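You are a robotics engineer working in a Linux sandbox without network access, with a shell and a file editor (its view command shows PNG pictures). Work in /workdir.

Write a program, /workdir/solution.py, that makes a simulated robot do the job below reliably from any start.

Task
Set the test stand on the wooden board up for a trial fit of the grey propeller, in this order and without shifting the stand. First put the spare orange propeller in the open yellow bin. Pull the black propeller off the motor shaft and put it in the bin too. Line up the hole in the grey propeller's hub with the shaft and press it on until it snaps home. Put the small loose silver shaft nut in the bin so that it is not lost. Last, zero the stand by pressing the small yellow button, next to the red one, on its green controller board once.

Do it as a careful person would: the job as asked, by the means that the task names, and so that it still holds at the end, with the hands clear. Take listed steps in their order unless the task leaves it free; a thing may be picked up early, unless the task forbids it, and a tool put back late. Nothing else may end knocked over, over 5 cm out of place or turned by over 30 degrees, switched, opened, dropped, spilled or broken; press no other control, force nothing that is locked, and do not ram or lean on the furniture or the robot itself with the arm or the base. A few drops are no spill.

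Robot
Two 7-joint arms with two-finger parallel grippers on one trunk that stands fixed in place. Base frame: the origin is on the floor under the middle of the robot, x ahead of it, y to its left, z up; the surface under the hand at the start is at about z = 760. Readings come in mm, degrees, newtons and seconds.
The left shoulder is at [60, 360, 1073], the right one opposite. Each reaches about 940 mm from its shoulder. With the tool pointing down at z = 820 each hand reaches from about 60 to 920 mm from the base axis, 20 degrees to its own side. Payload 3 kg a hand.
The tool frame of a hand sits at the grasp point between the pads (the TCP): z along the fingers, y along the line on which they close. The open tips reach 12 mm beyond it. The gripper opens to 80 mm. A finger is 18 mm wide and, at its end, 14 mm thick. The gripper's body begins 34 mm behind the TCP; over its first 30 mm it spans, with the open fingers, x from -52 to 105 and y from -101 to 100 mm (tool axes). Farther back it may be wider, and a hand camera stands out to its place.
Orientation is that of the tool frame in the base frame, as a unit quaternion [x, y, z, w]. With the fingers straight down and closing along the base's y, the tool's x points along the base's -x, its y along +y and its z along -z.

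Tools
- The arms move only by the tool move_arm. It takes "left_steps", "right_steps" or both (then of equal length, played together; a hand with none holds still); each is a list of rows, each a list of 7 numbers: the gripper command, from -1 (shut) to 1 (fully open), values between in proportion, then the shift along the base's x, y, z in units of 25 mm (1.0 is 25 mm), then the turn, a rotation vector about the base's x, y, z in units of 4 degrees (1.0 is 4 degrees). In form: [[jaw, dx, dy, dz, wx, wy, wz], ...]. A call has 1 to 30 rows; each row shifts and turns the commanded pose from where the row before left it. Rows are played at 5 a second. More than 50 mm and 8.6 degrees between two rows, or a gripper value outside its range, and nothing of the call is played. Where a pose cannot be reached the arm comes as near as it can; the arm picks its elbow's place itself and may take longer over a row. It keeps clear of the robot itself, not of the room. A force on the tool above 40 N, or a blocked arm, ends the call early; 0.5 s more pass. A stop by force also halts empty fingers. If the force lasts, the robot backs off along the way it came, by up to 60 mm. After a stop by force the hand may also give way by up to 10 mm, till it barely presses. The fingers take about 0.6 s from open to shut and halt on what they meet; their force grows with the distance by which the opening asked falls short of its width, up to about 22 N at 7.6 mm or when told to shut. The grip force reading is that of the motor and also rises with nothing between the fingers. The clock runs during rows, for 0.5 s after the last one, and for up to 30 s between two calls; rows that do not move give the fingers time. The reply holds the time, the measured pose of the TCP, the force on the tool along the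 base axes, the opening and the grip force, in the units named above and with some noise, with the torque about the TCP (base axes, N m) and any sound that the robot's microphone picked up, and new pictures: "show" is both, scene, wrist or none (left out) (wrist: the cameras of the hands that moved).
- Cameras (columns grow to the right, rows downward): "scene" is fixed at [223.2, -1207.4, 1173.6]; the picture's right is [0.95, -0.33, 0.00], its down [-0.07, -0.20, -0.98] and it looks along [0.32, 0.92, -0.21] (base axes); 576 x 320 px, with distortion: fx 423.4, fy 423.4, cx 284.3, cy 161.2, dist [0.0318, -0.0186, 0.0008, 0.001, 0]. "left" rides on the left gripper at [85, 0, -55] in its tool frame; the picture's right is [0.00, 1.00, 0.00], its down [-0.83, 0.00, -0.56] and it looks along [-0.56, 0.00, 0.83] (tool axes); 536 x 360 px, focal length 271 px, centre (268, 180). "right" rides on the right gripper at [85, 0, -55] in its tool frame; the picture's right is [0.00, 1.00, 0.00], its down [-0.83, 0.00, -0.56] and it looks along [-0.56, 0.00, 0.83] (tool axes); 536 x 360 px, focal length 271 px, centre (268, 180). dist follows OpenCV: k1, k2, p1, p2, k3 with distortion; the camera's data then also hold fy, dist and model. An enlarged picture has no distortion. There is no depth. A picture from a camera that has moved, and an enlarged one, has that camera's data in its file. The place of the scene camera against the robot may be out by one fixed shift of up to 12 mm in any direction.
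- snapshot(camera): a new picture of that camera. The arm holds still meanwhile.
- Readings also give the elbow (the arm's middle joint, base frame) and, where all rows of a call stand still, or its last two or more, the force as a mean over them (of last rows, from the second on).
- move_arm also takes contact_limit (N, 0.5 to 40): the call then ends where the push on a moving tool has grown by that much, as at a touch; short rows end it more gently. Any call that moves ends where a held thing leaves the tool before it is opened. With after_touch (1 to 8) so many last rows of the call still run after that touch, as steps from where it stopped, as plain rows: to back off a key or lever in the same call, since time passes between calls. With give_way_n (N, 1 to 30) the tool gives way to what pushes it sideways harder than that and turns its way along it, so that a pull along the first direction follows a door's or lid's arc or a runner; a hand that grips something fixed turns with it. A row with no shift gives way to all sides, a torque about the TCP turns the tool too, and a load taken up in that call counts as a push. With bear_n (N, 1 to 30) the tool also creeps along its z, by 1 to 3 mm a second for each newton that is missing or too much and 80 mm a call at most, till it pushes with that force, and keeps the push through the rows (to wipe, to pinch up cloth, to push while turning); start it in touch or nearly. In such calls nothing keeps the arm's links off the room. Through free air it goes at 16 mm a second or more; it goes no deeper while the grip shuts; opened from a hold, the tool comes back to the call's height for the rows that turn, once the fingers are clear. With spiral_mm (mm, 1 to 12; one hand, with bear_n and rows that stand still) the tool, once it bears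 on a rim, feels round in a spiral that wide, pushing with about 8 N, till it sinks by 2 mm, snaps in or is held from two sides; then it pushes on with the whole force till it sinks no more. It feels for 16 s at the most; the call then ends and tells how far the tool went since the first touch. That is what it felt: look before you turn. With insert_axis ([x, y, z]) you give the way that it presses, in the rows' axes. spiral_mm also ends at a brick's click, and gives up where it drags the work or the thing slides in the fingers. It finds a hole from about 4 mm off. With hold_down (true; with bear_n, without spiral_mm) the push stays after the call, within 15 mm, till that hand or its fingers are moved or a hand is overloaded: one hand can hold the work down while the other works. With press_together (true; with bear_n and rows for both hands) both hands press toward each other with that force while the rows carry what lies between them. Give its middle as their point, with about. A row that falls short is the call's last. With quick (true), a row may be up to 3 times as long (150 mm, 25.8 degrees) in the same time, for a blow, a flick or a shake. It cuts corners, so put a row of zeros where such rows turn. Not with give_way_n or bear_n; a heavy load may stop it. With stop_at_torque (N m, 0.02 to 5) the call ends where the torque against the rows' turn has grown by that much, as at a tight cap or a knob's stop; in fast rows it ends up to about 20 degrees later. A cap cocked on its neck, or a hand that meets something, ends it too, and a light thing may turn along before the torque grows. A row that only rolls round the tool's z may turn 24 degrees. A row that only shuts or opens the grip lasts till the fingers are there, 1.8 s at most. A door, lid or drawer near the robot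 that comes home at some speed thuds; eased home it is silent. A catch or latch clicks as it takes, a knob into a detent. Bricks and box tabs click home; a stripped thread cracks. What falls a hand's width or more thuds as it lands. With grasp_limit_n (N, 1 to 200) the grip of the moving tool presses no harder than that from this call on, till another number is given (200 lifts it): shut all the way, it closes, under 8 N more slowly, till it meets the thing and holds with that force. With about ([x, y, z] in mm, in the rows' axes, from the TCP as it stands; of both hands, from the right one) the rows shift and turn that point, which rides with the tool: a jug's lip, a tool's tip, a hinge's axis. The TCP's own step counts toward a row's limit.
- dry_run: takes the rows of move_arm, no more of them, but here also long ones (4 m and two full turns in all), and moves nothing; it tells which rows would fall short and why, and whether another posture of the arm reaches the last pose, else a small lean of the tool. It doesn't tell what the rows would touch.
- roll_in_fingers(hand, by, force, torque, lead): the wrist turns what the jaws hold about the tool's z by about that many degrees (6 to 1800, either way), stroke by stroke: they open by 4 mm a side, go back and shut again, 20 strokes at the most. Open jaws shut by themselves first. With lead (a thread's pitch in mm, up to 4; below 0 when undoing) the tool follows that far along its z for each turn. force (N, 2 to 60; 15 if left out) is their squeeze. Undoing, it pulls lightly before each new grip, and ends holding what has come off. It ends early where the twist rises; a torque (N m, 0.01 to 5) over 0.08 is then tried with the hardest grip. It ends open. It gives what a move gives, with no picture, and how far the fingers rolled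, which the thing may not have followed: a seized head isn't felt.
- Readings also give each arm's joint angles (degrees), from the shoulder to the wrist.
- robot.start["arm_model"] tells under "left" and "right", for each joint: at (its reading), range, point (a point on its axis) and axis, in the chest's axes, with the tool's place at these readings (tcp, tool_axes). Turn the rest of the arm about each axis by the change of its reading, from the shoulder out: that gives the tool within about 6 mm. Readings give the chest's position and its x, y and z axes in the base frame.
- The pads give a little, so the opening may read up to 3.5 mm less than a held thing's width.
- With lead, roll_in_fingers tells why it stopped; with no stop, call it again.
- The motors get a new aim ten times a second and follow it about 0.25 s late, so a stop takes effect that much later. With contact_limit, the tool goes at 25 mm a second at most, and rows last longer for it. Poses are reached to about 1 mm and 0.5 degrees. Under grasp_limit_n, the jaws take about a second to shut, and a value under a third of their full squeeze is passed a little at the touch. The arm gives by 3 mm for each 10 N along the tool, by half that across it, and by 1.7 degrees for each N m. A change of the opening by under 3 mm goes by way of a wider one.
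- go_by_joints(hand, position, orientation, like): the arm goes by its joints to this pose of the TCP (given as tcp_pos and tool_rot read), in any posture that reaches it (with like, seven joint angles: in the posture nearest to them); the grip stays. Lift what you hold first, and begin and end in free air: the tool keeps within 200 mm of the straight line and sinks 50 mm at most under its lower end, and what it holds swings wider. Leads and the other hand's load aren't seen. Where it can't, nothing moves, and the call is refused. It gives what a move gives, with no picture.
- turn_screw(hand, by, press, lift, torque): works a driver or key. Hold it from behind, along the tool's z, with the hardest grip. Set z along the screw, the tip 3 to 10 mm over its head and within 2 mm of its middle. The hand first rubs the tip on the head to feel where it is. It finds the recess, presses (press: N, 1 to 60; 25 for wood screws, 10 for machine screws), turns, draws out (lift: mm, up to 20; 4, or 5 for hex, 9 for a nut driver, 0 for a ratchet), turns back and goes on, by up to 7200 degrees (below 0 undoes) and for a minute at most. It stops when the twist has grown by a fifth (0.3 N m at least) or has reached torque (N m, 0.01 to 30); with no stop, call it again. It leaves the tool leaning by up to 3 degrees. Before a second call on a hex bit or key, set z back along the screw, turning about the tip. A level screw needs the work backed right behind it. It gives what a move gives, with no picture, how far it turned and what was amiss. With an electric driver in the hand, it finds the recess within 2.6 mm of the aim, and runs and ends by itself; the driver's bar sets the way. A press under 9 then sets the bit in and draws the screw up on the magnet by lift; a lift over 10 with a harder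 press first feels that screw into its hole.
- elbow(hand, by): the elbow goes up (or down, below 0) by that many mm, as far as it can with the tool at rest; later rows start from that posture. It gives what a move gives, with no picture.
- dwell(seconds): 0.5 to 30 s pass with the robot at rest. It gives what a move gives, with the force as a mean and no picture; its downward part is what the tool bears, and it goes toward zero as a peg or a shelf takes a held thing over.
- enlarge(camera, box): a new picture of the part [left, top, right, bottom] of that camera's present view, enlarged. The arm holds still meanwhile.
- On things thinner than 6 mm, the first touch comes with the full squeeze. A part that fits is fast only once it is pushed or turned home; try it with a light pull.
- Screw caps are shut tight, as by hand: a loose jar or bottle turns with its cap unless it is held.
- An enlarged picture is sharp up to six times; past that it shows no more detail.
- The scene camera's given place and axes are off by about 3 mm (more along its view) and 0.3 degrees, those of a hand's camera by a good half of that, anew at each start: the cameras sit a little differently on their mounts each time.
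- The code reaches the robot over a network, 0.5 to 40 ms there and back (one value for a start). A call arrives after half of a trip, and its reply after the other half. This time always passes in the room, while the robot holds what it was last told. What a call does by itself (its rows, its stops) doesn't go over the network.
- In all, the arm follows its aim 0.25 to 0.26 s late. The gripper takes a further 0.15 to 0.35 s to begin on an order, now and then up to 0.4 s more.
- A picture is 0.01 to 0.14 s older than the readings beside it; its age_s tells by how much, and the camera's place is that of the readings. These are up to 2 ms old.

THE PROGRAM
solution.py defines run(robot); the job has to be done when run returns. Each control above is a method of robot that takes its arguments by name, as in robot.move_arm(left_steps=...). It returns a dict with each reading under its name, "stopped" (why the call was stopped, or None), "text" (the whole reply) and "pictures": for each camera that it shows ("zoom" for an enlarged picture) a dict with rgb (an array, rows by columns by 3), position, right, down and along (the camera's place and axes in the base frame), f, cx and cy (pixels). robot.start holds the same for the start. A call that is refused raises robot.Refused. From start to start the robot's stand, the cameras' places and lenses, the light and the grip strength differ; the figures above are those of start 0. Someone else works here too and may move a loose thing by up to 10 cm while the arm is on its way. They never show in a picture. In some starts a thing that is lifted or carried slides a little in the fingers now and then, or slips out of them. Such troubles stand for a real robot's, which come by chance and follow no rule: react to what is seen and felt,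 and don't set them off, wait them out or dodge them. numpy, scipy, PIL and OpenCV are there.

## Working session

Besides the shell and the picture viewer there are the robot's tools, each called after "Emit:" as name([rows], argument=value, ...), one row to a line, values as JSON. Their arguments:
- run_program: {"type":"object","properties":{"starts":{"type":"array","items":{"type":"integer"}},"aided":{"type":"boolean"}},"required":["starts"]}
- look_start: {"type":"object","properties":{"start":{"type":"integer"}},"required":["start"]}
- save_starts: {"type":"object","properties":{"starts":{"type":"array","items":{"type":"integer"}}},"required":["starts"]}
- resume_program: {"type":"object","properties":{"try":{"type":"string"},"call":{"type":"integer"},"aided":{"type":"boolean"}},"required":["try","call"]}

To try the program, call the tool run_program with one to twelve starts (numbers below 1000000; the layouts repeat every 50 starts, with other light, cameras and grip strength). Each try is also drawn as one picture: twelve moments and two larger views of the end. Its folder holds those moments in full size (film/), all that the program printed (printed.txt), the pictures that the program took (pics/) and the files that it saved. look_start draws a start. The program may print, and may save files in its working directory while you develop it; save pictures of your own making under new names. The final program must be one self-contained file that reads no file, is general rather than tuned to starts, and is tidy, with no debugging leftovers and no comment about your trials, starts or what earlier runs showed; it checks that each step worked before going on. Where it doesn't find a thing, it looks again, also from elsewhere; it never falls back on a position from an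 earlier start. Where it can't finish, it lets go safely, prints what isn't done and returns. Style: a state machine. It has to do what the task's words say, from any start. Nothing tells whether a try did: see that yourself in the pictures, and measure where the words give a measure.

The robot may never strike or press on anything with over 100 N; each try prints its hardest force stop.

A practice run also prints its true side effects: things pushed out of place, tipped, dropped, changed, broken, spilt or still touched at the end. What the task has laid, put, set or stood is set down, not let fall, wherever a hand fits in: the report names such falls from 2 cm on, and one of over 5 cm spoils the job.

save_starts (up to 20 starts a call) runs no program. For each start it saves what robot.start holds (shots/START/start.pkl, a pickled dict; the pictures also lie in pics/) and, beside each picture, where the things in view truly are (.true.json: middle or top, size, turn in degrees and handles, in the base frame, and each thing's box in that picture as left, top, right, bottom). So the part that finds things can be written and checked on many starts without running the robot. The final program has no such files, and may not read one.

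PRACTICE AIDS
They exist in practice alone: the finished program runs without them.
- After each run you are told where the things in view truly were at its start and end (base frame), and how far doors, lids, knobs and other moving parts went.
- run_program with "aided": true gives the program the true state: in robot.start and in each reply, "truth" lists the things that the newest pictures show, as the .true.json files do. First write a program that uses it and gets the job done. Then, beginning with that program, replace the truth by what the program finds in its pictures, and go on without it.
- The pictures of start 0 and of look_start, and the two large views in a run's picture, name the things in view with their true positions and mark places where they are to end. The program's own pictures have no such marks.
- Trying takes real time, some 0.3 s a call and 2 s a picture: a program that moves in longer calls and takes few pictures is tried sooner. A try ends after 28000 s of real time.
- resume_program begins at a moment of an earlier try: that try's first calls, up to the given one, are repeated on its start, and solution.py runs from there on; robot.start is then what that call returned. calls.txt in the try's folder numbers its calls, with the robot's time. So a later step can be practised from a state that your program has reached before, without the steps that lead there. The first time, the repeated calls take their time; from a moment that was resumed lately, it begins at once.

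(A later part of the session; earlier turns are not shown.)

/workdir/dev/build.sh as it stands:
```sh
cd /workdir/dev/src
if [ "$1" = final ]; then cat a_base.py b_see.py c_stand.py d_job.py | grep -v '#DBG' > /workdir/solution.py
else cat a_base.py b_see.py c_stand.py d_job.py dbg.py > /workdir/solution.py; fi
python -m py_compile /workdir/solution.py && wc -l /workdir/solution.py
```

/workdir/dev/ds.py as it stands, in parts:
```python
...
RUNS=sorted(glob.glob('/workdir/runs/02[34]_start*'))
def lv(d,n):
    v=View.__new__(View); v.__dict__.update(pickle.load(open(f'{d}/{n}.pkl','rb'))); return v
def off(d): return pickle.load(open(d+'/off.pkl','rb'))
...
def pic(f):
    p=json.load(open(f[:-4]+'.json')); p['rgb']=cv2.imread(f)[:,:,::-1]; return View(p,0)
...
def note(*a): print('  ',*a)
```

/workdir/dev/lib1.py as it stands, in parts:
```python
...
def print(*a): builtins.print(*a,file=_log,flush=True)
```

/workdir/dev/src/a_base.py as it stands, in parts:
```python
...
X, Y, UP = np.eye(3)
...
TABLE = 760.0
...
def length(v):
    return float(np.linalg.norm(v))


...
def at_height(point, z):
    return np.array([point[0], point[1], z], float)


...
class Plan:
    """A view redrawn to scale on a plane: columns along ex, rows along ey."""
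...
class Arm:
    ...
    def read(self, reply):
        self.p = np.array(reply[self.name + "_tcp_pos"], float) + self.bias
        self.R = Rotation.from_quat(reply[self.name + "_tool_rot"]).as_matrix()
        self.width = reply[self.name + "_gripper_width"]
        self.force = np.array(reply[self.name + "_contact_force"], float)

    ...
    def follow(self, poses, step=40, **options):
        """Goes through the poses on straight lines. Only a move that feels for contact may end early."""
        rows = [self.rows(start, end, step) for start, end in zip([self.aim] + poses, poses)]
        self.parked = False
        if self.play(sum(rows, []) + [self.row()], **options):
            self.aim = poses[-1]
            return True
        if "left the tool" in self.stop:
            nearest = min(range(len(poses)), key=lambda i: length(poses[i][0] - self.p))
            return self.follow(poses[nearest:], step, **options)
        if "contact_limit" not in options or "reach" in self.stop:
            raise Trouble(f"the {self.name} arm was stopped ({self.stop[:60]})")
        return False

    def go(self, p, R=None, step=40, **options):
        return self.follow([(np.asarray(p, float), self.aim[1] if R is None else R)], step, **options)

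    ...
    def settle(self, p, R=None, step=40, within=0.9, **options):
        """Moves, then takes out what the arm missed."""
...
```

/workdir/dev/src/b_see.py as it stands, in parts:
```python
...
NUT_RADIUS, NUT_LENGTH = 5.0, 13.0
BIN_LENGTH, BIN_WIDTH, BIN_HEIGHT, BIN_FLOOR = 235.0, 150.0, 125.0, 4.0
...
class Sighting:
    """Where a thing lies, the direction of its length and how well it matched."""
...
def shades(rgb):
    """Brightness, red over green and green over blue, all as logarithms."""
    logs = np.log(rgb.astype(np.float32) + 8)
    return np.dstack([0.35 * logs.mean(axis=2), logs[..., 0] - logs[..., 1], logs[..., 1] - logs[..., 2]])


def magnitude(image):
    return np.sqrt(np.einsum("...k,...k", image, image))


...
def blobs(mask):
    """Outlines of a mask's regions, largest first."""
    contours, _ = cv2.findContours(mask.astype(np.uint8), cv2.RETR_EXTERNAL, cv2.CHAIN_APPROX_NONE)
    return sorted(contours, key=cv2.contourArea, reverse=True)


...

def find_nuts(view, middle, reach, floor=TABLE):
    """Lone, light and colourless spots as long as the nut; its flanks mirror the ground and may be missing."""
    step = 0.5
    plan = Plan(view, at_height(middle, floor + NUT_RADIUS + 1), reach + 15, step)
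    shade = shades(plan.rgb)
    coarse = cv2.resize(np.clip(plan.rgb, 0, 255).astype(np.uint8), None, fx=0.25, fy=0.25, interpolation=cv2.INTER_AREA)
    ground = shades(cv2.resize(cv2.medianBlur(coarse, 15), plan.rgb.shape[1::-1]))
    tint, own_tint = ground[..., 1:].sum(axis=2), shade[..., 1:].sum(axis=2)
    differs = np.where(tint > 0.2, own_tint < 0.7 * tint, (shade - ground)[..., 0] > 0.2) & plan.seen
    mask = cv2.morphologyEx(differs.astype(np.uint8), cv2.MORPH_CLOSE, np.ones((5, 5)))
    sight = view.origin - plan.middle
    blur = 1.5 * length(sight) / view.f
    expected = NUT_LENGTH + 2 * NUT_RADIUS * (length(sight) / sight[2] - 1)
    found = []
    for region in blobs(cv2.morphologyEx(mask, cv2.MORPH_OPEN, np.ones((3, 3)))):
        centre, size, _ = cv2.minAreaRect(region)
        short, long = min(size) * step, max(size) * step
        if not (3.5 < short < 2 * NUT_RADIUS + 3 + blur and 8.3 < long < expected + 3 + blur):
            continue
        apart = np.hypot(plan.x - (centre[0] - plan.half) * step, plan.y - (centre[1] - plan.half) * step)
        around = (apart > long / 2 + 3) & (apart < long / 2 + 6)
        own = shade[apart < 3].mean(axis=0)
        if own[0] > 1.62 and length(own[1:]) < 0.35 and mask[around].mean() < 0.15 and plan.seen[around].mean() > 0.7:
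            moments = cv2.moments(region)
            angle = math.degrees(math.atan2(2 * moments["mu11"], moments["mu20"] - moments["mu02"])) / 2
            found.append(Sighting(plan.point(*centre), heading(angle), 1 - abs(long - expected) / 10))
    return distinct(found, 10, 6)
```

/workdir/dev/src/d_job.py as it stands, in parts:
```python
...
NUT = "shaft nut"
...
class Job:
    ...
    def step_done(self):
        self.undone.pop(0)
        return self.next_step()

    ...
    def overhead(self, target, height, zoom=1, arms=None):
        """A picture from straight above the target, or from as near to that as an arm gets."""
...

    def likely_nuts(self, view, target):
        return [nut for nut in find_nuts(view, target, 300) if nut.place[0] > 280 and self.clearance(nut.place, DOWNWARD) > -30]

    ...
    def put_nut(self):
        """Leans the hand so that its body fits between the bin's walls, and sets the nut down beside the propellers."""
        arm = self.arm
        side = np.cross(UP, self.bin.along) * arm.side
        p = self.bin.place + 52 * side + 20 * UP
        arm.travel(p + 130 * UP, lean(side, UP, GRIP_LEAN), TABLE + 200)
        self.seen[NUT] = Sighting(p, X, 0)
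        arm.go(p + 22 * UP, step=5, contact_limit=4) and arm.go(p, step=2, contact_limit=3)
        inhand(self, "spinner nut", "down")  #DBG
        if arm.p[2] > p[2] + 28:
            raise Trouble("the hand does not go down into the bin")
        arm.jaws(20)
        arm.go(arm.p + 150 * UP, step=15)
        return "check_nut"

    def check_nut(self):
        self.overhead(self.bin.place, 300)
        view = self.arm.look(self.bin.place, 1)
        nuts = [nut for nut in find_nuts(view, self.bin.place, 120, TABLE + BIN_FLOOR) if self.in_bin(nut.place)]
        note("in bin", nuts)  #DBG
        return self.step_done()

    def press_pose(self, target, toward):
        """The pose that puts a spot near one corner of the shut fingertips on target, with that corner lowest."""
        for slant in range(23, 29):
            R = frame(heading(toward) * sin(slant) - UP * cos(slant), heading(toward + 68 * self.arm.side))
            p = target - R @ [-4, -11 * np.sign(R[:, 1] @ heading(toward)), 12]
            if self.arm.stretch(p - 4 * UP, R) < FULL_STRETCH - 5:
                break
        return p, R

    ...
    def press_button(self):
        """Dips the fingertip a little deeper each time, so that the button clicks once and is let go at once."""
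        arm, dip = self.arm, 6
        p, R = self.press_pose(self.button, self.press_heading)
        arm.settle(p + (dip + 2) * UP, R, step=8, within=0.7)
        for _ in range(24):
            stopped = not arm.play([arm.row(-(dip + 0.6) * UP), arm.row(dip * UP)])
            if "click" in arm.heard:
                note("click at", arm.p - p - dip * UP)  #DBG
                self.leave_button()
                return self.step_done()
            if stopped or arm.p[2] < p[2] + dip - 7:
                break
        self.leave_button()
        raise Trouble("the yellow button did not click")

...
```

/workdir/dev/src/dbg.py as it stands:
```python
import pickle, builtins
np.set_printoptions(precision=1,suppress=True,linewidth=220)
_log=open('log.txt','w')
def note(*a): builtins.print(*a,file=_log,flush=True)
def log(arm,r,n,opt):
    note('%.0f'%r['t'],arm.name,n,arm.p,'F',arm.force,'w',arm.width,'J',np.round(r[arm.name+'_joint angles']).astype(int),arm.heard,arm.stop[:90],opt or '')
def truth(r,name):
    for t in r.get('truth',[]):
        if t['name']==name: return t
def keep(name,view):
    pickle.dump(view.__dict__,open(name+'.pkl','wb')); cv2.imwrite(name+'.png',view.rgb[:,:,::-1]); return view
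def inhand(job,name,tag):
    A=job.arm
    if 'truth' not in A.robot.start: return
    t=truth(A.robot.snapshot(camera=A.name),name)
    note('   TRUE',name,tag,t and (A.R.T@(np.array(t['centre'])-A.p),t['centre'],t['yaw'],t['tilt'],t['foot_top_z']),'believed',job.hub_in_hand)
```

View /workdir/dev/m.png

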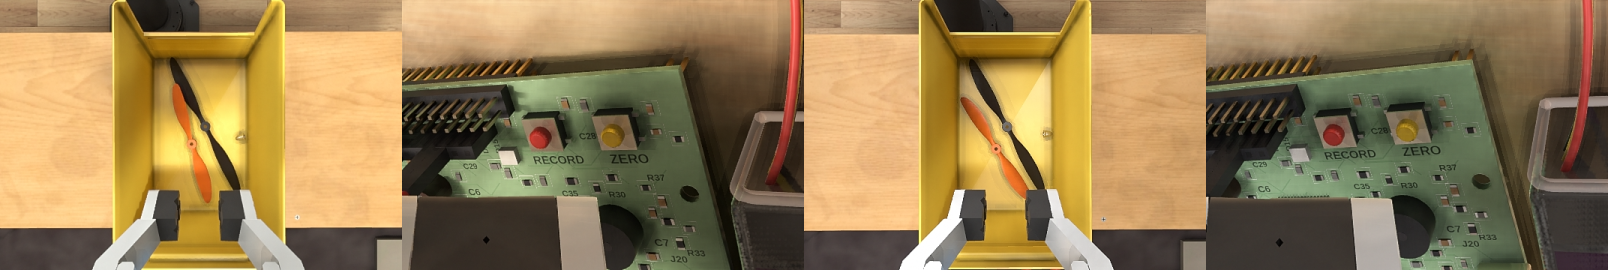

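```bash
cd /workdir/dev; python - <<'E'
s=open('src/a_base.py').read()
s=s.replace('''            self.aim = poses[-1]
            return True
''','''            if length(self.p - poses[-1][0]) < 2.5:
                self.aim = poses[-1]
            return True
''')
open('src/a_base.py','w').write(s)
s=open('src/b_see.py').read()
s=s.replace('''    coarse = cv2.resize(np.clip(plan.rgb, 0, 255).astype(np.uint8), None, fx=0.25, fy=0.25, interpolation=cv2.INTER_AREA)
    ground = shades(cv2.resize(cv2.medianBlur(coarse, 15), plan.rgb.shape[1::-1]))
''','''    ground = background(plan)
''')
s=s.replace('''def find_nuts(view, middle, reach, floor=TABLE):''','''def background(plan):
    """The shades of a plan without its small things."""
    coarse = cv2.resize(np.clip(plan.rgb, 0, 255).astype(np.uint8), None, fx=0.25, fy=0.25, interpolation=cv2.INTER_AREA)
    return shades(cv2.resize(cv2.medianBlur(coarse, 15), plan.rgb.shape[1::-1]))


def nut_in_bin(view, middle):
    """Whether a speck of the nut's size breaks the bin's smooth floor; there the nut mirrors the yellow."""
    plan = Plan(view, at_height(middle, TABLE + BIN_FLOOR + NUT_RADIUS), 60, 0.5)
    differs = ((magnitude(shades(plan.rgb) - background(plan)) > 0.12) & plan.seen).astype(np.uint8)
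    solid = cv2.morphologyEx(cv2.morphologyEx(differs, cv2.MORPH_CLOSE, np.ones((7, 7))), cv2.MORPH_OPEN, np.ones((9, 9)))
    sizes = (np.array(cv2.minAreaRect(region)[1]) * plan.step for region in blobs(solid))
    return any(size.min() > 6 and size.max() < 22 for size in sizes)


def find_nuts(view, middle, reach):''').replace("at_height(middle, floor + NUT_RADIUS + 1)","at_height(middle, TABLE + NUT_RADIUS + 1)")
open('src/b_see.py','w').write(s)
s=open('src/d_job.py').read()
a=s.index("    def check_nut"); b=s.index("    def press_pose")
s=s[:a]+'''    def check_nut(self):
        """The nut was felt till its release in the bin; if a propeller hides it there, it must not be on the table."""
        spot = self.arm.p
        view = self.overhead(at_height(spot, TABLE), 300, 2)
        if not (view and nut_in_bin(view, spot)):
            note("nut not seen in bin")  #DBG
            view = self.overhead(at_height(self.seen[NUT].place, TABLE), 300)
            if view and any(nut.score > 0.8 for nut in self.likely_nuts(view, self.seen[NUT].place, 100)):
                return "fetch_nut"
        return self.step_done()

'''+s[b:]
s=s.replace('''    def likely_nuts(self, view, target):
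        return [nut for nut in find_nuts(view, target, 300)''','''    def likely_nuts(self, view, target, reach=300):
        return [nut for nut in find_nuts(view, target, reach)''')
s=s.replace("        self.seen[NUT] = Sighting(p, X, 0)\n","")
s=s.replace("p = self.bin.place + 52 * side + 20 * UP","p = self.bin.place + 50 * side + 27 * UP").replace("arm.go(p + 22 * UP, step=5, contact_limit=4) and arm.go(p, step=2, contact_limit=3)","arm.go(p, step=5, contact_limit=4)").replace("if arm.p[2] > p[2] + 28:","if arm.p[2] > p[2] + 20:")
s=s.replace("arm.settle(p + (dip + 2) * UP","arm.settle(p + (dip + 3) * UP")
open('src/d_job.py','w').write(s)
E
cat > t12.py <<'E'
exec(open('/workdir/dev/ds.py').read())
for s,c in ((11,[553,284,0]),(2,[500,232,0])):
    print(nut_in_bin(pic(f'/workdir/runs/028_start{s}/pics/180_left.png'),np.array(c)))
print([nut_in_bin(lv(d,'bin'),off(d)+[550,230,0]) for d in RUNS])
E
python t12.py; bash build.sh
```

```text
True
True
[False, False, False, False, False, False, False, False, False, False, False]
1358 /workdir/solution.py
```

Emit:
run_program(starts=[1,3,4,5,6,7], aided=true)

```text
start 1: the program ran to its end; ended at 385 s after 210 calls; force stops 0; side effects: none; picture: runs/030_start1/film.png
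truly, at the start (base frame, mm): orange propeller middle [450.0, -220.0, 765.0], turned -90.0 degrees; parts bin middle [450.0, 230.0, 822.0], turned -90.0 degrees; motor bell middle [727.0, -63.0, 874.0], turned to 0.0 degrees (shut 0.0, open 360.0); black propeller middle [711.0, -47.0, 874.0], turned -134.0 degrees; spinner nut middle [543.0, -120.0, 765.0], turned -90.0 degrees; pliers middle [685.0, 267.0, 768.0], turned -8.0 degrees; grey propeller middle [480.0, 0.0, 765.0], turned 0.0 degrees; plug adapter middle [681.0, 396.0, 764.0], turned -75.0 degrees
truly, at the end (base frame, mm): parts bin middle [449.0, 229.0, 822.0], turned -90.0 degrees; motor bell middle [727.0, -63.0, 874.0], turned to -3.0 degrees (shut 0.0, open 360.0); zero button middle [810.0, -183.0, 785.0], slid to -0.0 (shut 0.0, open 1.0); marker pen middle [360.0, -400.0, 769.0], turned -90.0 degrees; 4 mm hex key middle [630.0, -415.0, 762.0], turned -70.0 degrees; plug adapter middle [681.0, 396.0, 764.0], turned -75.0 degrees; pliers middle [685.0, 267.0, 768.0], turned -8.0 degrees; small battery middle [685.0, -530.0, 778.0], turned 178.0 degrees; logger's USB plug middle [757.0, -399.0, 764.0], turned 96.0 degrees; big battery middle [730.0, -180.0, 781.0], turned 148.0 degrees
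truly, parts that move: motor bell turns from 0 (shut) to 360 (open) degrees: 0 at the start, -3 to 0 on the way, -3 at the end; zero button slides from 0 (shut) to 1 (open) mm: -0 at the start, -0 to -0 on the way, -0 at the end; record button slides from 0 (shut) to 1 (open) mm: -0 at the start, -0 to -0 on the way, -0 at the end
fit_propeller: the grey propeller did not snap home
All steps are done.

start 3: the program ran to its end; ended at 378 s after 200 calls; force stops 0; side effects: none; picture: runs/030_start3/film.png
truly, at the start (base frame, mm): orange propeller middle [500.0, -220.0, 765.0], turned -90.0 degrees; parts bin middle [500.0, 230.0, 822.0], turned -90.0 degrees; motor bell middle [777.0, -63.0, 874.0], turned to 0.0 degrees (shut 0.0, open 360.0); black propeller middle [761.0, -47.0, 874.0], turned -134.0 degrees; spinner nut middle [593.0, -120.0, 765.0], turned -90.0 degrees; marker pen middle [410.0, -400.0, 769.0], turned -90.0 degrees; 4 mm hex key middle [680.0, -415.0, 762.0], turned -70.0 degrees
truly, at the end (base frame, mm): parts bin middle [498.0, 229.0, 822.0], turned -90.0 degrees; motor bell middle [778.0, -63.0, 874.0], turned to -0.6 degrees (shut 0.0, open 360.0); zero button middle [866.0, -184.0, 785.0], slid to -0.0 (shut 0.0, open 1.0); marker pen middle [410.0, -400.0, 769.0], turned -90.0 degrees; 4 mm hex key middle [680.0, -415.0, 762.0], turned -70.0 degrees; plug adapter middle [731.0, 397.0, 764.0], turned -75.0 degrees; pliers middle [735.0, 267.0, 768.0], turned -8.0 degrees; small battery middle [735.0, -530.0, 778.0], turned 178.0 degrees
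truly, parts that move: motor bell turns from 0 (shut) to 360 (open) degrees: 0 at the start, -0.9 to 0 on the way, -0.6 at the end; zero button slides from 0 (shut) to 1 (open) mm: -0 at the start, -0 to -0 on the way, -0 at the end; record button slides from 0 (shut) to 1 (open) mm: -0 at the start, -0 to -0 on the way, -0 at the end
lay_in_bin: the orange propeller slipped out of the left hand
All steps are done.

start 4: the program ran to its end; ended at 270 s after 116 calls; force stops 0; side effects: prop was dropped, not set down; black propeller was let fall 12 cm into its place; picture: runs/030_start4/film.png
truly, at the start (base frame, mm): orange propeller middle [550.0, -270.0, 765.0], turned -90.0 degrees; parts bin middle [550.0, 180.0, 822.0], turned -90.0 degrees; motor bell middle [827.0, -113.0, 874.0], turned to 0.0 degrees (shut 0.0, open 360.0); black propeller middle [811.0, -97.0, 874.0], turned -134.0 degrees; spinner nut middle [643.0, -170.0, 765.0], turned -90.0 degrees; marker pen middle [460.0, -450.0, 769.0], turned -90.0 degrees
truly, at the end (base frame, mm): parts bin middle [550.0, 180.0, 822.0], turned -90.0 degrees; motor bell middle [827.0, -113.0, 874.0], turned to -0.2 degrees (shut 0.0, open 360.0); black propeller middle [672.0, -165.0, 765.0], turned 180.0 degrees; spinner nut middle [643.0, -170.0, 765.0], turned -90.0 degrees; marker pen middle [460.0, -450.0, 769.0], turned -90.0 degrees; 4 mm hex key middle [730.0, -465.0, 762.0], turned -70.0 degrees; plug adapter middle [781.0, 347.0, 764.0], turned -75.0 degrees
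truly, parts that move: motor bell turns from 0 (shut) to 360 (open) degrees: 0 at the start, -0.2 to 0 on the way, -0.2 at the end; zero button slides from 0 (shut) to 1 (open) mm: -0 at the start, -0 to -0 on the way, -0 at the end
hand_over: the black propeller slipped out of the left hand
fetch_propeller: no hand gets at the black propeller
fetch_propeller: no hand gets at the black propeller
fetch_propeller: no hand gets at the black propeller
fetch_propeller: no hand gets at the black propeller
fetch_propeller: no hand gets at the black propeller
fetch_propeller: no hand gets at the black propeller
Not done: the black propeller is not in the bin; the grey propeller is not on the shaft; the shaft nut is not in the bin; the stand is not zeroed

start 5: the program ran to its end; ended at 763 s after 300 calls; force stops 0; side effects: none; picture: runs/030_start5/film.png
truly, at the start (base frame, mm): orange propeller middle [450.0, -220.0, 765.0], turned -90.0 degrees; parts bin middle [450.0, 230.0, 822.0], turned -90.0 degrees; motor bell middle [727.0, -63.0, 874.0], turned to 0.0 degrees (shut 0.0, open 360.0); black propeller middle [711.0, -47.0, 874.0], turned -134.0 degrees; spinner nut middle [543.0, -120.0, 765.0], turned -90.0 degrees; big battery middle [730.0, -180.0, 781.0], turned 148.0 degrees; grey propeller middle [480.0, 0.0, 765.0], turned 0.0 degrees; pliers middle [685.0, 267.0, 768.0], turned -8.0 degrees
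truly, at the end (base frame, mm): parts bin middle [450.0, 230.0, 822.0], turned -90.0 degrees; motor bell middle [727.0, -63.0, 874.0], turned to -1.0 degrees (shut 0.0, open 360.0); black propeller middle [439.0, 250.0, 772.0], turned -134.0 degrees; spinner nut middle [543.0, -120.0, 765.0], turned -90.0 degrees; marker pen middle [360.0, -400.0, 769.0], turned -90.0 degrees; 4 mm hex key middle [630.0, -415.0, 762.0], turned -70.0 degrees; pliers middle [685.0, 267.0, 768.0], turned -8.0 degrees; small battery middle [685.0, -530.0, 778.0], turned 178.0 degrees; logger's USB plug middle [757.0, -399.0, 764.0], turned 96.0 degrees; big battery middle [730.0, -180.0, 781.0], turned 148.0 degrees
truly, parts that move: motor bell turns from 0 (shut) to 360 (open) degrees: 0 at the start, -1 to 0 on the way, -1 at the end; cell key slides from 0 (shut) to 2 (open) mm: -0 at the start, -0 to -0 on the way, -0 at the end
fetch_propeller: the black propeller does not lie still
fetch_propeller: the black propeller does not lie still
fetch_propeller: the black propeller does not lie still
fetch_propeller: the black propeller does not lie still
fetch_propeller: the black propeller does not lie still
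fetch_propeller: the black propeller does not lie still
fetch_propeller: the black propeller does not lie still
Not done: the black propeller is not in the bin; the grey propeller is not on the shaft; the shaft nut is not in the bin; the stand is not zeroed

start 6: the program ran to its end; ended at 304 s after 155 calls; force stops 0; side effects: none; picture: runs/030_start6/film.png
truly, at the start (base frame, mm): orange propeller middle [500.0, -270.0, 765.0], turned -90.0 degrees; parts bin middle [500.0, 180.0, 822.0], turned -90.0 degrees; motor bell middle [777.0, -113.0, 874.0], turned to 0.0 degrees (shut 0.0, open 360.0); black propeller middle [761.0, -97.0, 874.0], turned -134.0 degrees; spinner nut middle [593.0, -170.0, 765.0], turned -90.0 degrees; marker pen middle [410.0, -450.0, 769.0], turned -90.0 degrees; 4 mm hex key middle [680.0, -465.0, 762.0], turned -70.0 degrees; big battery middle [780.0, -230.0, 781.0], turned 148.0 degrees; small screw middle [733.0, -491.0, 762.0], turned -70.0 degrees; small screw middle [770.0, -487.0, 762.0], turned -15.0 degrees; pliers middle [735.0, 217.0, 768.0], turned -8.0 degrees; grey propeller middle [530.0, -50.0, 765.0], turned 0.0 degrees; logger's USB plug middle [807.0, -449.0, 764.0], turned 96.0 degrees; small battery middle [735.0, -580.0, 778.0], turned 178.0 degrees
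truly, at the end (base frame, mm): parts bin middle [499.0, 180.0, 822.0], turned -90.0 degrees; motor bell middle [777.0, -113.0, 874.0], turned to 0.1 degrees (shut 0.0, open 360.0); zero button middle [860.0, -233.0, 785.0], slid to -0.0 (shut 0.0, open 1.0); marker pen middle [410.0, -450.0, 769.0], turned -90.0 degrees; 4 mm hex key middle [680.0, -465.0, 762.0], turned -70.0 degrees; plug adapter middle [731.0, 346.0, 764.0], turned -75.0 degrees; small screw middle [733.0, -491.0, 762.0], turned -70.0 degrees; pliers middle [735.0, 217.0, 768.0], turned -8.0 degrees; small battery middle [735.0, -580.0, 778.0], turned 178.0 degrees; small screw middle [770.0, -487.0, 762.0], turned -15.0 degrees; grey propeller middle [760.0, -97.0, 874.0], turned 46.0 degrees; big battery middle [780.0, -230.0, 781.0], turned 148.0 degrees
truly, parts that move: motor bell turns from 0 (shut) to 360 (open) degrees: 0 at the start, -1.1 to 0.1 on the way, 0.1 at the end; zero button slides from 0 (shut) to 1 (open) mm: -0 at the start, -0 to -0 on the way, -0 at the end; record button slides from 0 (shut) to 1 (open) mm: -0 at the start, -0 to -0 on the way, -0 at the end
All steps are done.

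start 7: the program ran to its end; ended at 348 s after 176 calls; force stops 0; side effects: none; picture: runs/030_start7/film.png
truly, at the start (base frame, mm): orange propeller middle [500.0, -220.0, 765.0], turned -90.0 degrees; parts bin middle [500.0, 230.0, 822.0], turned -90.0 degrees; motor bell middle [777.0, -63.0, 874.0], turned to 0.0 degrees (shut 0.0, open 360.0); black propeller middle [761.0, -47.0, 874.0], turned -134.0 degrees; spinner nut middle [593.0, -120.0, 765.0], turned -90.0 degrees; 4 mm hex key middle [680.0, -415.0, 762.0], turned -70.0 degrees; marker pen middle [410.0, -400.0, 769.0], turned -90.0 degrees; small battery middle [735.0, -530.0, 778.0], turned 178.0 degrees; logger's USB plug middle [807.0, -399.0, 764.0], turned 96.0 degrees; big battery middle [780.0, -180.0, 781.0], turned 148.0 degrees
truly, at the end (base frame, mm): orange propeller middle [523.0, 202.0, 769.0], turned 20.0 degrees; parts bin middle [499.0, 229.0, 822.0], turned -90.0 degrees; motor bell middle [777.0, -63.0, 874.0], turned to 0.1 degrees (shut 0.0, open 360.0); zero button middle [860.0, -183.0, 785.0], slid to -0.0 (shut 0.0, open 1.0); marker pen middle [410.0, -400.0, 769.0], turned -90.0 degrees; 4 mm hex key middle [680.0, -415.0, 762.0], turned -70.0 degrees; plug adapter middle [731.0, 397.0, 764.0], turned -75.0 degrees; pliers middle [735.0, 267.0, 768.0], turned -8.0 degrees; small battery middle [735.0, -530.0, 778.0], turned 178.0 degrees
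truly, parts that move: motor bell turns from 0 (shut) to 360 (open) degrees: 0 at the start, -0.2 to 0.1 on the way, 0.1 at the end; zero button slides from 0 (shut) to 1 (open) mm: -0 at the start, -0 to -0 on the way, -0 at the end; record button slides from 0 (shut) to 1 (open) mm: -0 at the start, -0 to -0 on the way, -0 at the end
All steps are done.
```

```bash
cd /workdir; ls; ls runs | tail -20; wc -l dev/src/*; cat dev/build.sh dev/lg.sh; cat dev/src/a_base.py
```

```text
__pycache__
dev
pics
runs
shots
solution.py
start0
024_start15
024_start16
024_start19
024_start24
024_start32
024_start40
024_start42
025_start0
026_start11
027_start11
027_start42
028_start11
028_start2
029_start2
030_start1
030_start3
030_start4
030_start5
030_start6
030_start7
  345 dev/src/a_base.py
  247 dev/src/b_see.py
  171 dev/src/c_stand.py
  579 dev/src/d_job.py
   16 dev/src/dbg.py
 1358 total
cd /workdir/dev/src
if [ "$1" = final ]; then cat a_base.py b_see.py c_stand.py d_job.py | grep -v '#DBG' > /workdir/solution.py
else cat a_base.py b_see.py c_stand.py d_job.py dbg.py > /workdir/solution.py; fi
python -m py_compile /workdir/solution.py && wc -l /workdir/solution.py
# lg.sh run [from] : notes only
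grep -v '^[0-9]' /workdir/runs/$1/log.txt | sed 's/Sighting//g; s/array//g; s/place=//g; s/along=//g; s/np.float32//g; s/score=//g; s/\(0\.[0-9][0-9]\)[0-9]*/\1/g; s/, face=.up.//g; s/  */ /g' | cut -c1-${2:-170}
"""Sets the motor test stand up for a trial fit of the grey propeller.

Lengths are in mm, angles in degrees, positions in the robot's base frame.
"""
import math
from dataclasses import dataclass

import cv2
import numpy as np
from scipy.spatial.transform import Rotation

X, Y, UP = np.eye(3)
DOWNWARD = np.diag([-1.0, 1.0, -1.0])
TABLE = 760.0

# The robot's own measures (tool frame).
CAMERA_PLACE = np.array([85.0, 0.0, -55.0])
CAMERA_TILT = 34.2
CAMERA_AXES = Rotation.from_euler("zy", [90, -CAMERA_TILT], degrees=True).as_matrix()  # right, down, along
PAD_THICKNESS = 7.3
PAD_CORNER = np.array([0.0, 33.5, 81.5])  # between the pads' rear corners, in camera axes
SHOULDER = np.array([60.0, 360.0, 1073.0])
WRIST_LENGTH, WRIST_OFFSET, FULL_STRETCH = 207.0, 88.0, 719.0
PARKING = np.array([480.0, 380.0, 1080.0])
CLEAR_HEIGHT = TABLE + 250
HAND_BOXES = [((-22, 22), (-101, 101), (-100, -34)), ((-52, -22), (-30, 30), (-81, -44)),
              ((22, 107), (-45, 45), (-82, -48)), ((-50, 50), (-50, 50), (-220, -100)), ((-9, 9), (-30, 30), (-34, 12))]
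HAND = np.vstack([np.stack(np.meshgrid(*(np.linspace(*span, 9) for span in box)), -1).reshape(-1, 3) for box in HAND_BOXES])


class Trouble(Exception):
    """A step did not work out; the state machine decides what follows."""


# ---------------------------------------------------------------- geometry

def unit(v):
    return np.asarray(v, float) / np.linalg.norm(v)


def length(v):
    return float(np.linalg.norm(v))


def cos(angle):
    return math.cos(math.radians(angle))


def sin(angle):
    return math.sin(math.radians(angle))


def heading(angle):
    return np.array([cos(angle), sin(angle), 0.0])


def bearing(v):
    return math.degrees(math.atan2(v[1], v[0]))


def wrap(angle):
    return (angle + 180) % 360 - 180


def at_height(point, z):
    return np.array([point[0], point[1], z], float)


def turn(axis, angle):
    return Rotation.from_rotvec(unit(axis) * math.radians(angle)).as_matrix()


def frame(z, x):
    z = unit(z)
    x = unit(x - z * (x @ z))
    return np.column_stack([x, np.cross(z, x), z])


def lean(side, normal, angle):
    """Tool frame that points against normal, tipped by angle toward side, where its camera is."""
    return frame(side * sin(angle) - normal * cos(angle), side)


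def meet(rays):
    """The point nearest to all rays, and its greatest distance from one of them."""
    across = [np.eye(3) - np.outer(d, d) for _, d in rays]
    point = np.linalg.lstsq(sum(across), sum(m @ o for m, (o, _) in zip(across, rays)), rcond=None)[0]
    return point, max(length(m @ (point - o)) for m, (o, _) in zip(across, rays))


# ---------------------------------------------------------------- pictures

class View:
    """A hand camera's picture with the camera's place, corrected for its mount."""

    def __init__(self, picture, shift):
        self.rgb = np.ascontiguousarray(picture["rgb"])
        self.origin = np.asarray(picture["position"], float) + shift
        self.axes = np.array([picture["right"], picture["down"], picture["along"]], float)
        self.f = picture["f"]
        self.centre = np.array([picture["cx"], picture["cy"]]) - 0.5
        self.clear = np.ones(self.rgb.shape[:2], np.uint8)

    def pixel(self, points):
        local = (np.asarray(points, float) - self.origin) @ self.axes.T
        return self.centre + self.f * local[..., :2] / np.maximum(local[..., 2:], 1e-3)

    def ray(self, pixel):
        return self.origin, unit(np.append((np.asarray(pixel) - self.centre) / self.f, 1) @ self.axes)

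    def ray_to(self, point):
        return self.origin, unit(point - self.origin)

    def onto(self, pixel, point, normal=UP):
        """Where a pixel's ray meets the plane through point."""
        origin, way = self.ray(pixel)
        return origin + way * ((point - origin) @ normal) / (way @ normal)

    def hide(self, points):
        outline = cv2.convexHull(np.clip(self.pixel(points), -2e4, 2e4).astype(np.int32))
        cv2.fillConvexPoly(self.clear, outline, 0)


class Plan:
    """A view redrawn to scale on a plane: columns along ex, rows along ey."""

    def __init__(self, view, middle, reach, step, ex=X, ey=Y):
        self.middle, self.step, self.ex, self.ey = np.asarray(middle, float), step, ex, ey
        self.half = int(round(reach / step))
        ticks = np.arange(-self.half, self.half + 1) * step
        self.x, self.y = np.meshgrid(ticks, ticks)
        grid = view.pixel(self.middle + self.x[..., None] * ex + self.y[..., None] * ey).astype(np.float32)
        source = view.rgb.astype(np.float32)
        crowding = step * view.f / length(self.middle - view.origin)
        if crowding > 1.3:
            source = cv2.GaussianBlur(source, (0, 0), crowding / 2.5)
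        self.rgb = cv2.remap(source, grid, None, cv2.INTER_LINEAR, borderMode=cv2.BORDER_REPLICATE)
        self.seen = cv2.remap(view.clear, grid, None, cv2.INTER_NEAREST) > 0

    def point(self, column, row):
        return self.middle + self.step * ((column - self.half) * self.ex + (row - self.half) * self.ey)


def pad_corner(rgb, side):
    """Pixel where a wide-open finger's dark pad forms a corner with the light finger, and its contrast."""
    grey = np.log(rgb.astype(np.float32).mean(axis=2) + 8)[:, ::-side]
    crop = cv2.resize(grey[242:346, 88:156], None, fx=4, fy=4, interpolation=cv2.INTER_CUBIC)
    v, u = (np.mgrid[0:240, 0:96] + 0.5) / 4 - np.array([33, 4])[:, None, None]
    inward = u - np.where(v < 0, -0.47 * v, 0.53 * v)
    edge = (-inward * np.exp(-inward ** 2 / 4) * (np.abs(v) > 1.5)).astype(np.float32)
    _, contrast, _, (x, y) = cv2.minMaxLoc(cv2.matchTemplate(crop, edge, cv2.TM_CCORR) / np.abs(edge).sum())
    column = 92 + x / 4
    return np.array([column if side < 0 else rgb.shape[1] - column, 275 + y / 4]), contrast


def mount_error(picture, opening):
    """How far a hand camera sits from its stated place, in its own axes, judged by the open fingers."""
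    (left, left_contrast), (right, right_contrast) = (pad_corner(picture["rgb"], side) for side in (-1, 1))
    if min(left_contrast, right_contrast) < 0.12 or abs(left[1] - right[1]) > 5:
        return None
    depth = (opening + 2 * PAD_THICKNESS) * picture["f"] / (right[0] - left[0])
    seen = np.append(((left + right) / 2 - [picture["cx"], picture["cy"]]) / picture["f"], 1) * depth
    return PAD_CORNER - seen if length(PAD_CORNER - seen) < 8 else None


# ---------------------------------------------------------------- arms

class Arm:
    """One arm: straight moves, reach checks and its camera."""

    def __init__(self, robot, name):
        self.robot, self.name = robot, name
        self.side = 1 if name == "left" else -1
        self.shoulder = SHOULDER * [1, self.side, 1]
        self.jaw = 1.0
        self.heard = self.stop = ""
        self.load, self.least_width, self.parked = None, 0, False
        self.bias = self.mount = np.zeros(3)
        self.read(robot.start)
        picture = robot.start["pictures"][name]
        self.bias = np.asarray(picture["position"]) - self.R @ CAMERA_PLACE - self.p
        self.read(robot.start)
        self.aim = (self.p, self.R)
        self.take(robot.start, name)

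    def read(self, reply):
        self.p = np.array(reply[self.name + "_tcp_pos"], float) + self.bias
        self.R = Rotation.from_quat(reply[self.name + "_tool_rot"]).as_matrix()
        self.width = reply[self.name + "_gripper_width"]
        self.force = np.array(reply[self.name + "_contact_force"], float)

    def outward(self, point):
        return unit(at_height(point - self.shoulder, 0))

    def attitude(self, p, R):
        """An orientation as tilt and yaw, the yaw counted within the wrist's range."""
        axis = np.cross(-UP, R[:, 2])
        tilt = axis / max(length(axis), 1e-9) * math.acos(np.clip(-R[2, 2], -1, 1))
        yaw = bearing((Rotation.from_rotvec(tilt).as_matrix().T @ R @ DOWNWARD)[:, 0])
        middle = bearing(p - self.shoulder) - 45 * self.side
        return np.append(np.degrees(tilt), middle + wrap(yaw - middle))

    def rows(self, start, end, step):
        first, last = self.attitude(*start), self.attitude(*end)
        count = max(1, math.ceil(max(length(end[0] - start[0]) / step, length(last - first) / 6.4)))
        rows, before = [], start[1]
        for angles in np.linspace(first, last, count + 1)[1:]:
            R = Rotation.from_rotvec(angles[:3], degrees=True).as_matrix() @ turn(UP, angles[3]) @ DOWNWARD
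            twist = Rotation.from_matrix(R @ before.T).as_rotvec(degrees=True)
            rows.append(self.row((end[0] - start[0]) / count, twist))
            before = R
        return rows

    def row(self, shift=(0, 0, 0), twist=(0, 0, 0)):
        return [float(v) for v in (self.jaw, *np.divide(shift, 25), *np.divide(twist, 4))]

    def play(self, rows, **options):
        """Plays rows; tells whether all of them ran as asked. Raises Trouble when the hand loses its load."""
        self.heard = ""
        for first in range(0, len(rows), 30):
            reply = self.robot.move_arm(**{self.name + "_steps": rows[first:first + 30]}, **options)
            self.read(reply)
            self.aim = (self.p, self.R)
            self.heard += "".join(line for line in reply["text"].splitlines() if line.startswith("heard"))
            self.stop = reply["stopped"] or ("out of reach" if "out of reach" in reply["text"] else "")
            log(self, reply, len(rows), options)  #DBG
            if self.load and ("left the tool" in self.stop or self.width < self.least_width):
                name, self.load = self.load, None
                raise Trouble(f"the {name} slipped out of the {self.name} hand")
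            if self.stop:
                return False
        return True

    def follow(self, poses, step=40, **options):
        """Goes through the poses on straight lines. Only a move that feels for contact may end early."""
        rows = [self.rows(start, end, step) for start, end in zip([self.aim] + poses, poses)]
        self.parked = False
        if self.play(sum(rows, []) + [self.row()], **options):
            if length(self.p - poses[-1][0]) < 2.5:
                self.aim = poses[-1]
            return True
        if "left the tool" in self.stop:
            nearest = min(range(len(poses)), key=lambda i: length(poses[i][0] - self.p))
            return self.follow(poses[nearest:], step, **options)
        if "contact_limit" not in options or "reach" in self.stop:
            raise Trouble(f"the {self.name} arm was stopped ({self.stop[:60]})")
        return False

    def go(self, p, R=None, step=40, **options):
        return self.follow([(np.asarray(p, float), self.aim[1] if R is None else R)], step, **options)

    def way(self, p, R, level):
        """Poses that lead up to a level, across and down."""
        start, turned = self.aim
        return [(at_height(start, max(start[2], level)), turned), (at_height(p, max(p[2], level)), R), (p, R)]

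    def travel(self, p, R, level=CLEAR_HEIGHT):
        self.follow(self.way(p, R, level))

    def park(self):
        if not self.parked:
            self.travel(PARKING * [1, self.side, 1], DOWNWARD)
            self.parked = True

    def settle(self, p, R=None, step=40, within=0.9, **options):
        """Moves, then takes out what the arm missed."""
        R = self.aim[1] if R is None else R
        for _ in range(4):
            if not self.go(p, R, step, **options):
                return False
            if length(self.p - p) < within:
                break
            self.aim = (self.p, self.R)
        return True

    def jaws(self, opening, **options):
        aim = self.aim
        self.jaw, self.load = opening / 40 - 1, None
        if self.play([self.row()] * 4, **options) and not options:
            self.aim = aim

    def grip(self, name, least, most, **options):
        """Shuts the fingers; tells whether they hold something of that width."""
        self.jaws(0, **options)
        if least < self.width < most:
            self.load, self.least_width = name, least - 2
        return self.load is not None

    def stretch(self, p, R):
        """The distance from the shoulder to the wrist in a pose."""
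        joint = p - R[:, 2] * WRIST_LENGTH - self.shoulder
        return math.hypot(joint @ R[:, 2], length(np.cross(joint, R[:, 2])) - WRIST_OFFSET)

    def comfortable(self, p, R):
        """Whether the wrist stays inside the arm's reach and its own range of turn."""
        yaw = self.attitude(p, R)[3] - bearing(p - self.shoulder) + 45 * self.side
        return self.stretch(p, R) < FULL_STRETCH - 8 and abs(yaw) < 150

    def reaches(self, poses):
        rows = sum((self.rows(start, end, 40) for start, end in zip([self.aim] + poses, poses)), [])
        return "fall short" not in self.robot.dry_run(**{self.name + "_steps": merged(rows)})["text"]

    def station(self, target, distance, R):
        """Where the TCP has to be for the camera to look at target from that far."""
        return target - R @ (distance * CAMERA_AXES[:, 2] + CAMERA_PLACE)

    def take(self, reply, key):
        picture = reply["pictures"][key]
        self.p = np.asarray(picture["position"], float) - self.R @ CAMERA_PLACE
        if key == self.name and self.width > 79 and not self.mount.any():
            error = mount_error(picture, self.width)
            if error is not None:
                self.mount = CAMERA_AXES @ error
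        view = View(picture, self.R @ self.mount)
        for side in (-1, 1):
            gap = self.width / 2 - 1.5
            for near, far, outer in ((13, -9, 15), (-9, -45, 30)):
                corners = [[x, side * (gap + y), z] for x in (-10, 10) for y, z in
                           ((0, near), (15, near), (0, far), (outer, far))]
                view.hide(self.p + np.array(corners) @ self.R.T)
        return view

    def look(self, target=None, zoom=1):
        if zoom == 1:
            return self.take(self.robot.snapshot(camera=self.name), self.name)
        whole = self.robot.start["pictures"][self.name]
        size = np.array(whole["rgb"].shape[1::-1])
        local = CAMERA_AXES.T @ (self.R.T @ (target - self.p) - CAMERA_PLACE - self.mount)
        middle = [whole["cx"], whole["cy"]] + whole["f"] * local[:2] / local[2]
        corner = np.clip(middle - size / zoom / 2, 0, size - size / zoom)
        box = [int(v) for v in (*corner, *(corner + size / zoom))]
        return self.take(self.robot.enlarge(camera=self.name, box=box), "zoom")


def merged(rows):
    """The same way in at most 30 longer rows."""
    fused = []
    for group in np.array_split(np.array(rows), min(30, len(rows))):
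        twist = Rotation.identity()
        for row in group:
            twist = Rotation.from_rotvec(row[4:] * 4, degrees=True) * twist
        fused.append([float(v) for v in (group[0, 0], *group[:, 1:4].sum(axis=0), *twist.as_rotvec(degrees=True) / 4)])
    return fused
```

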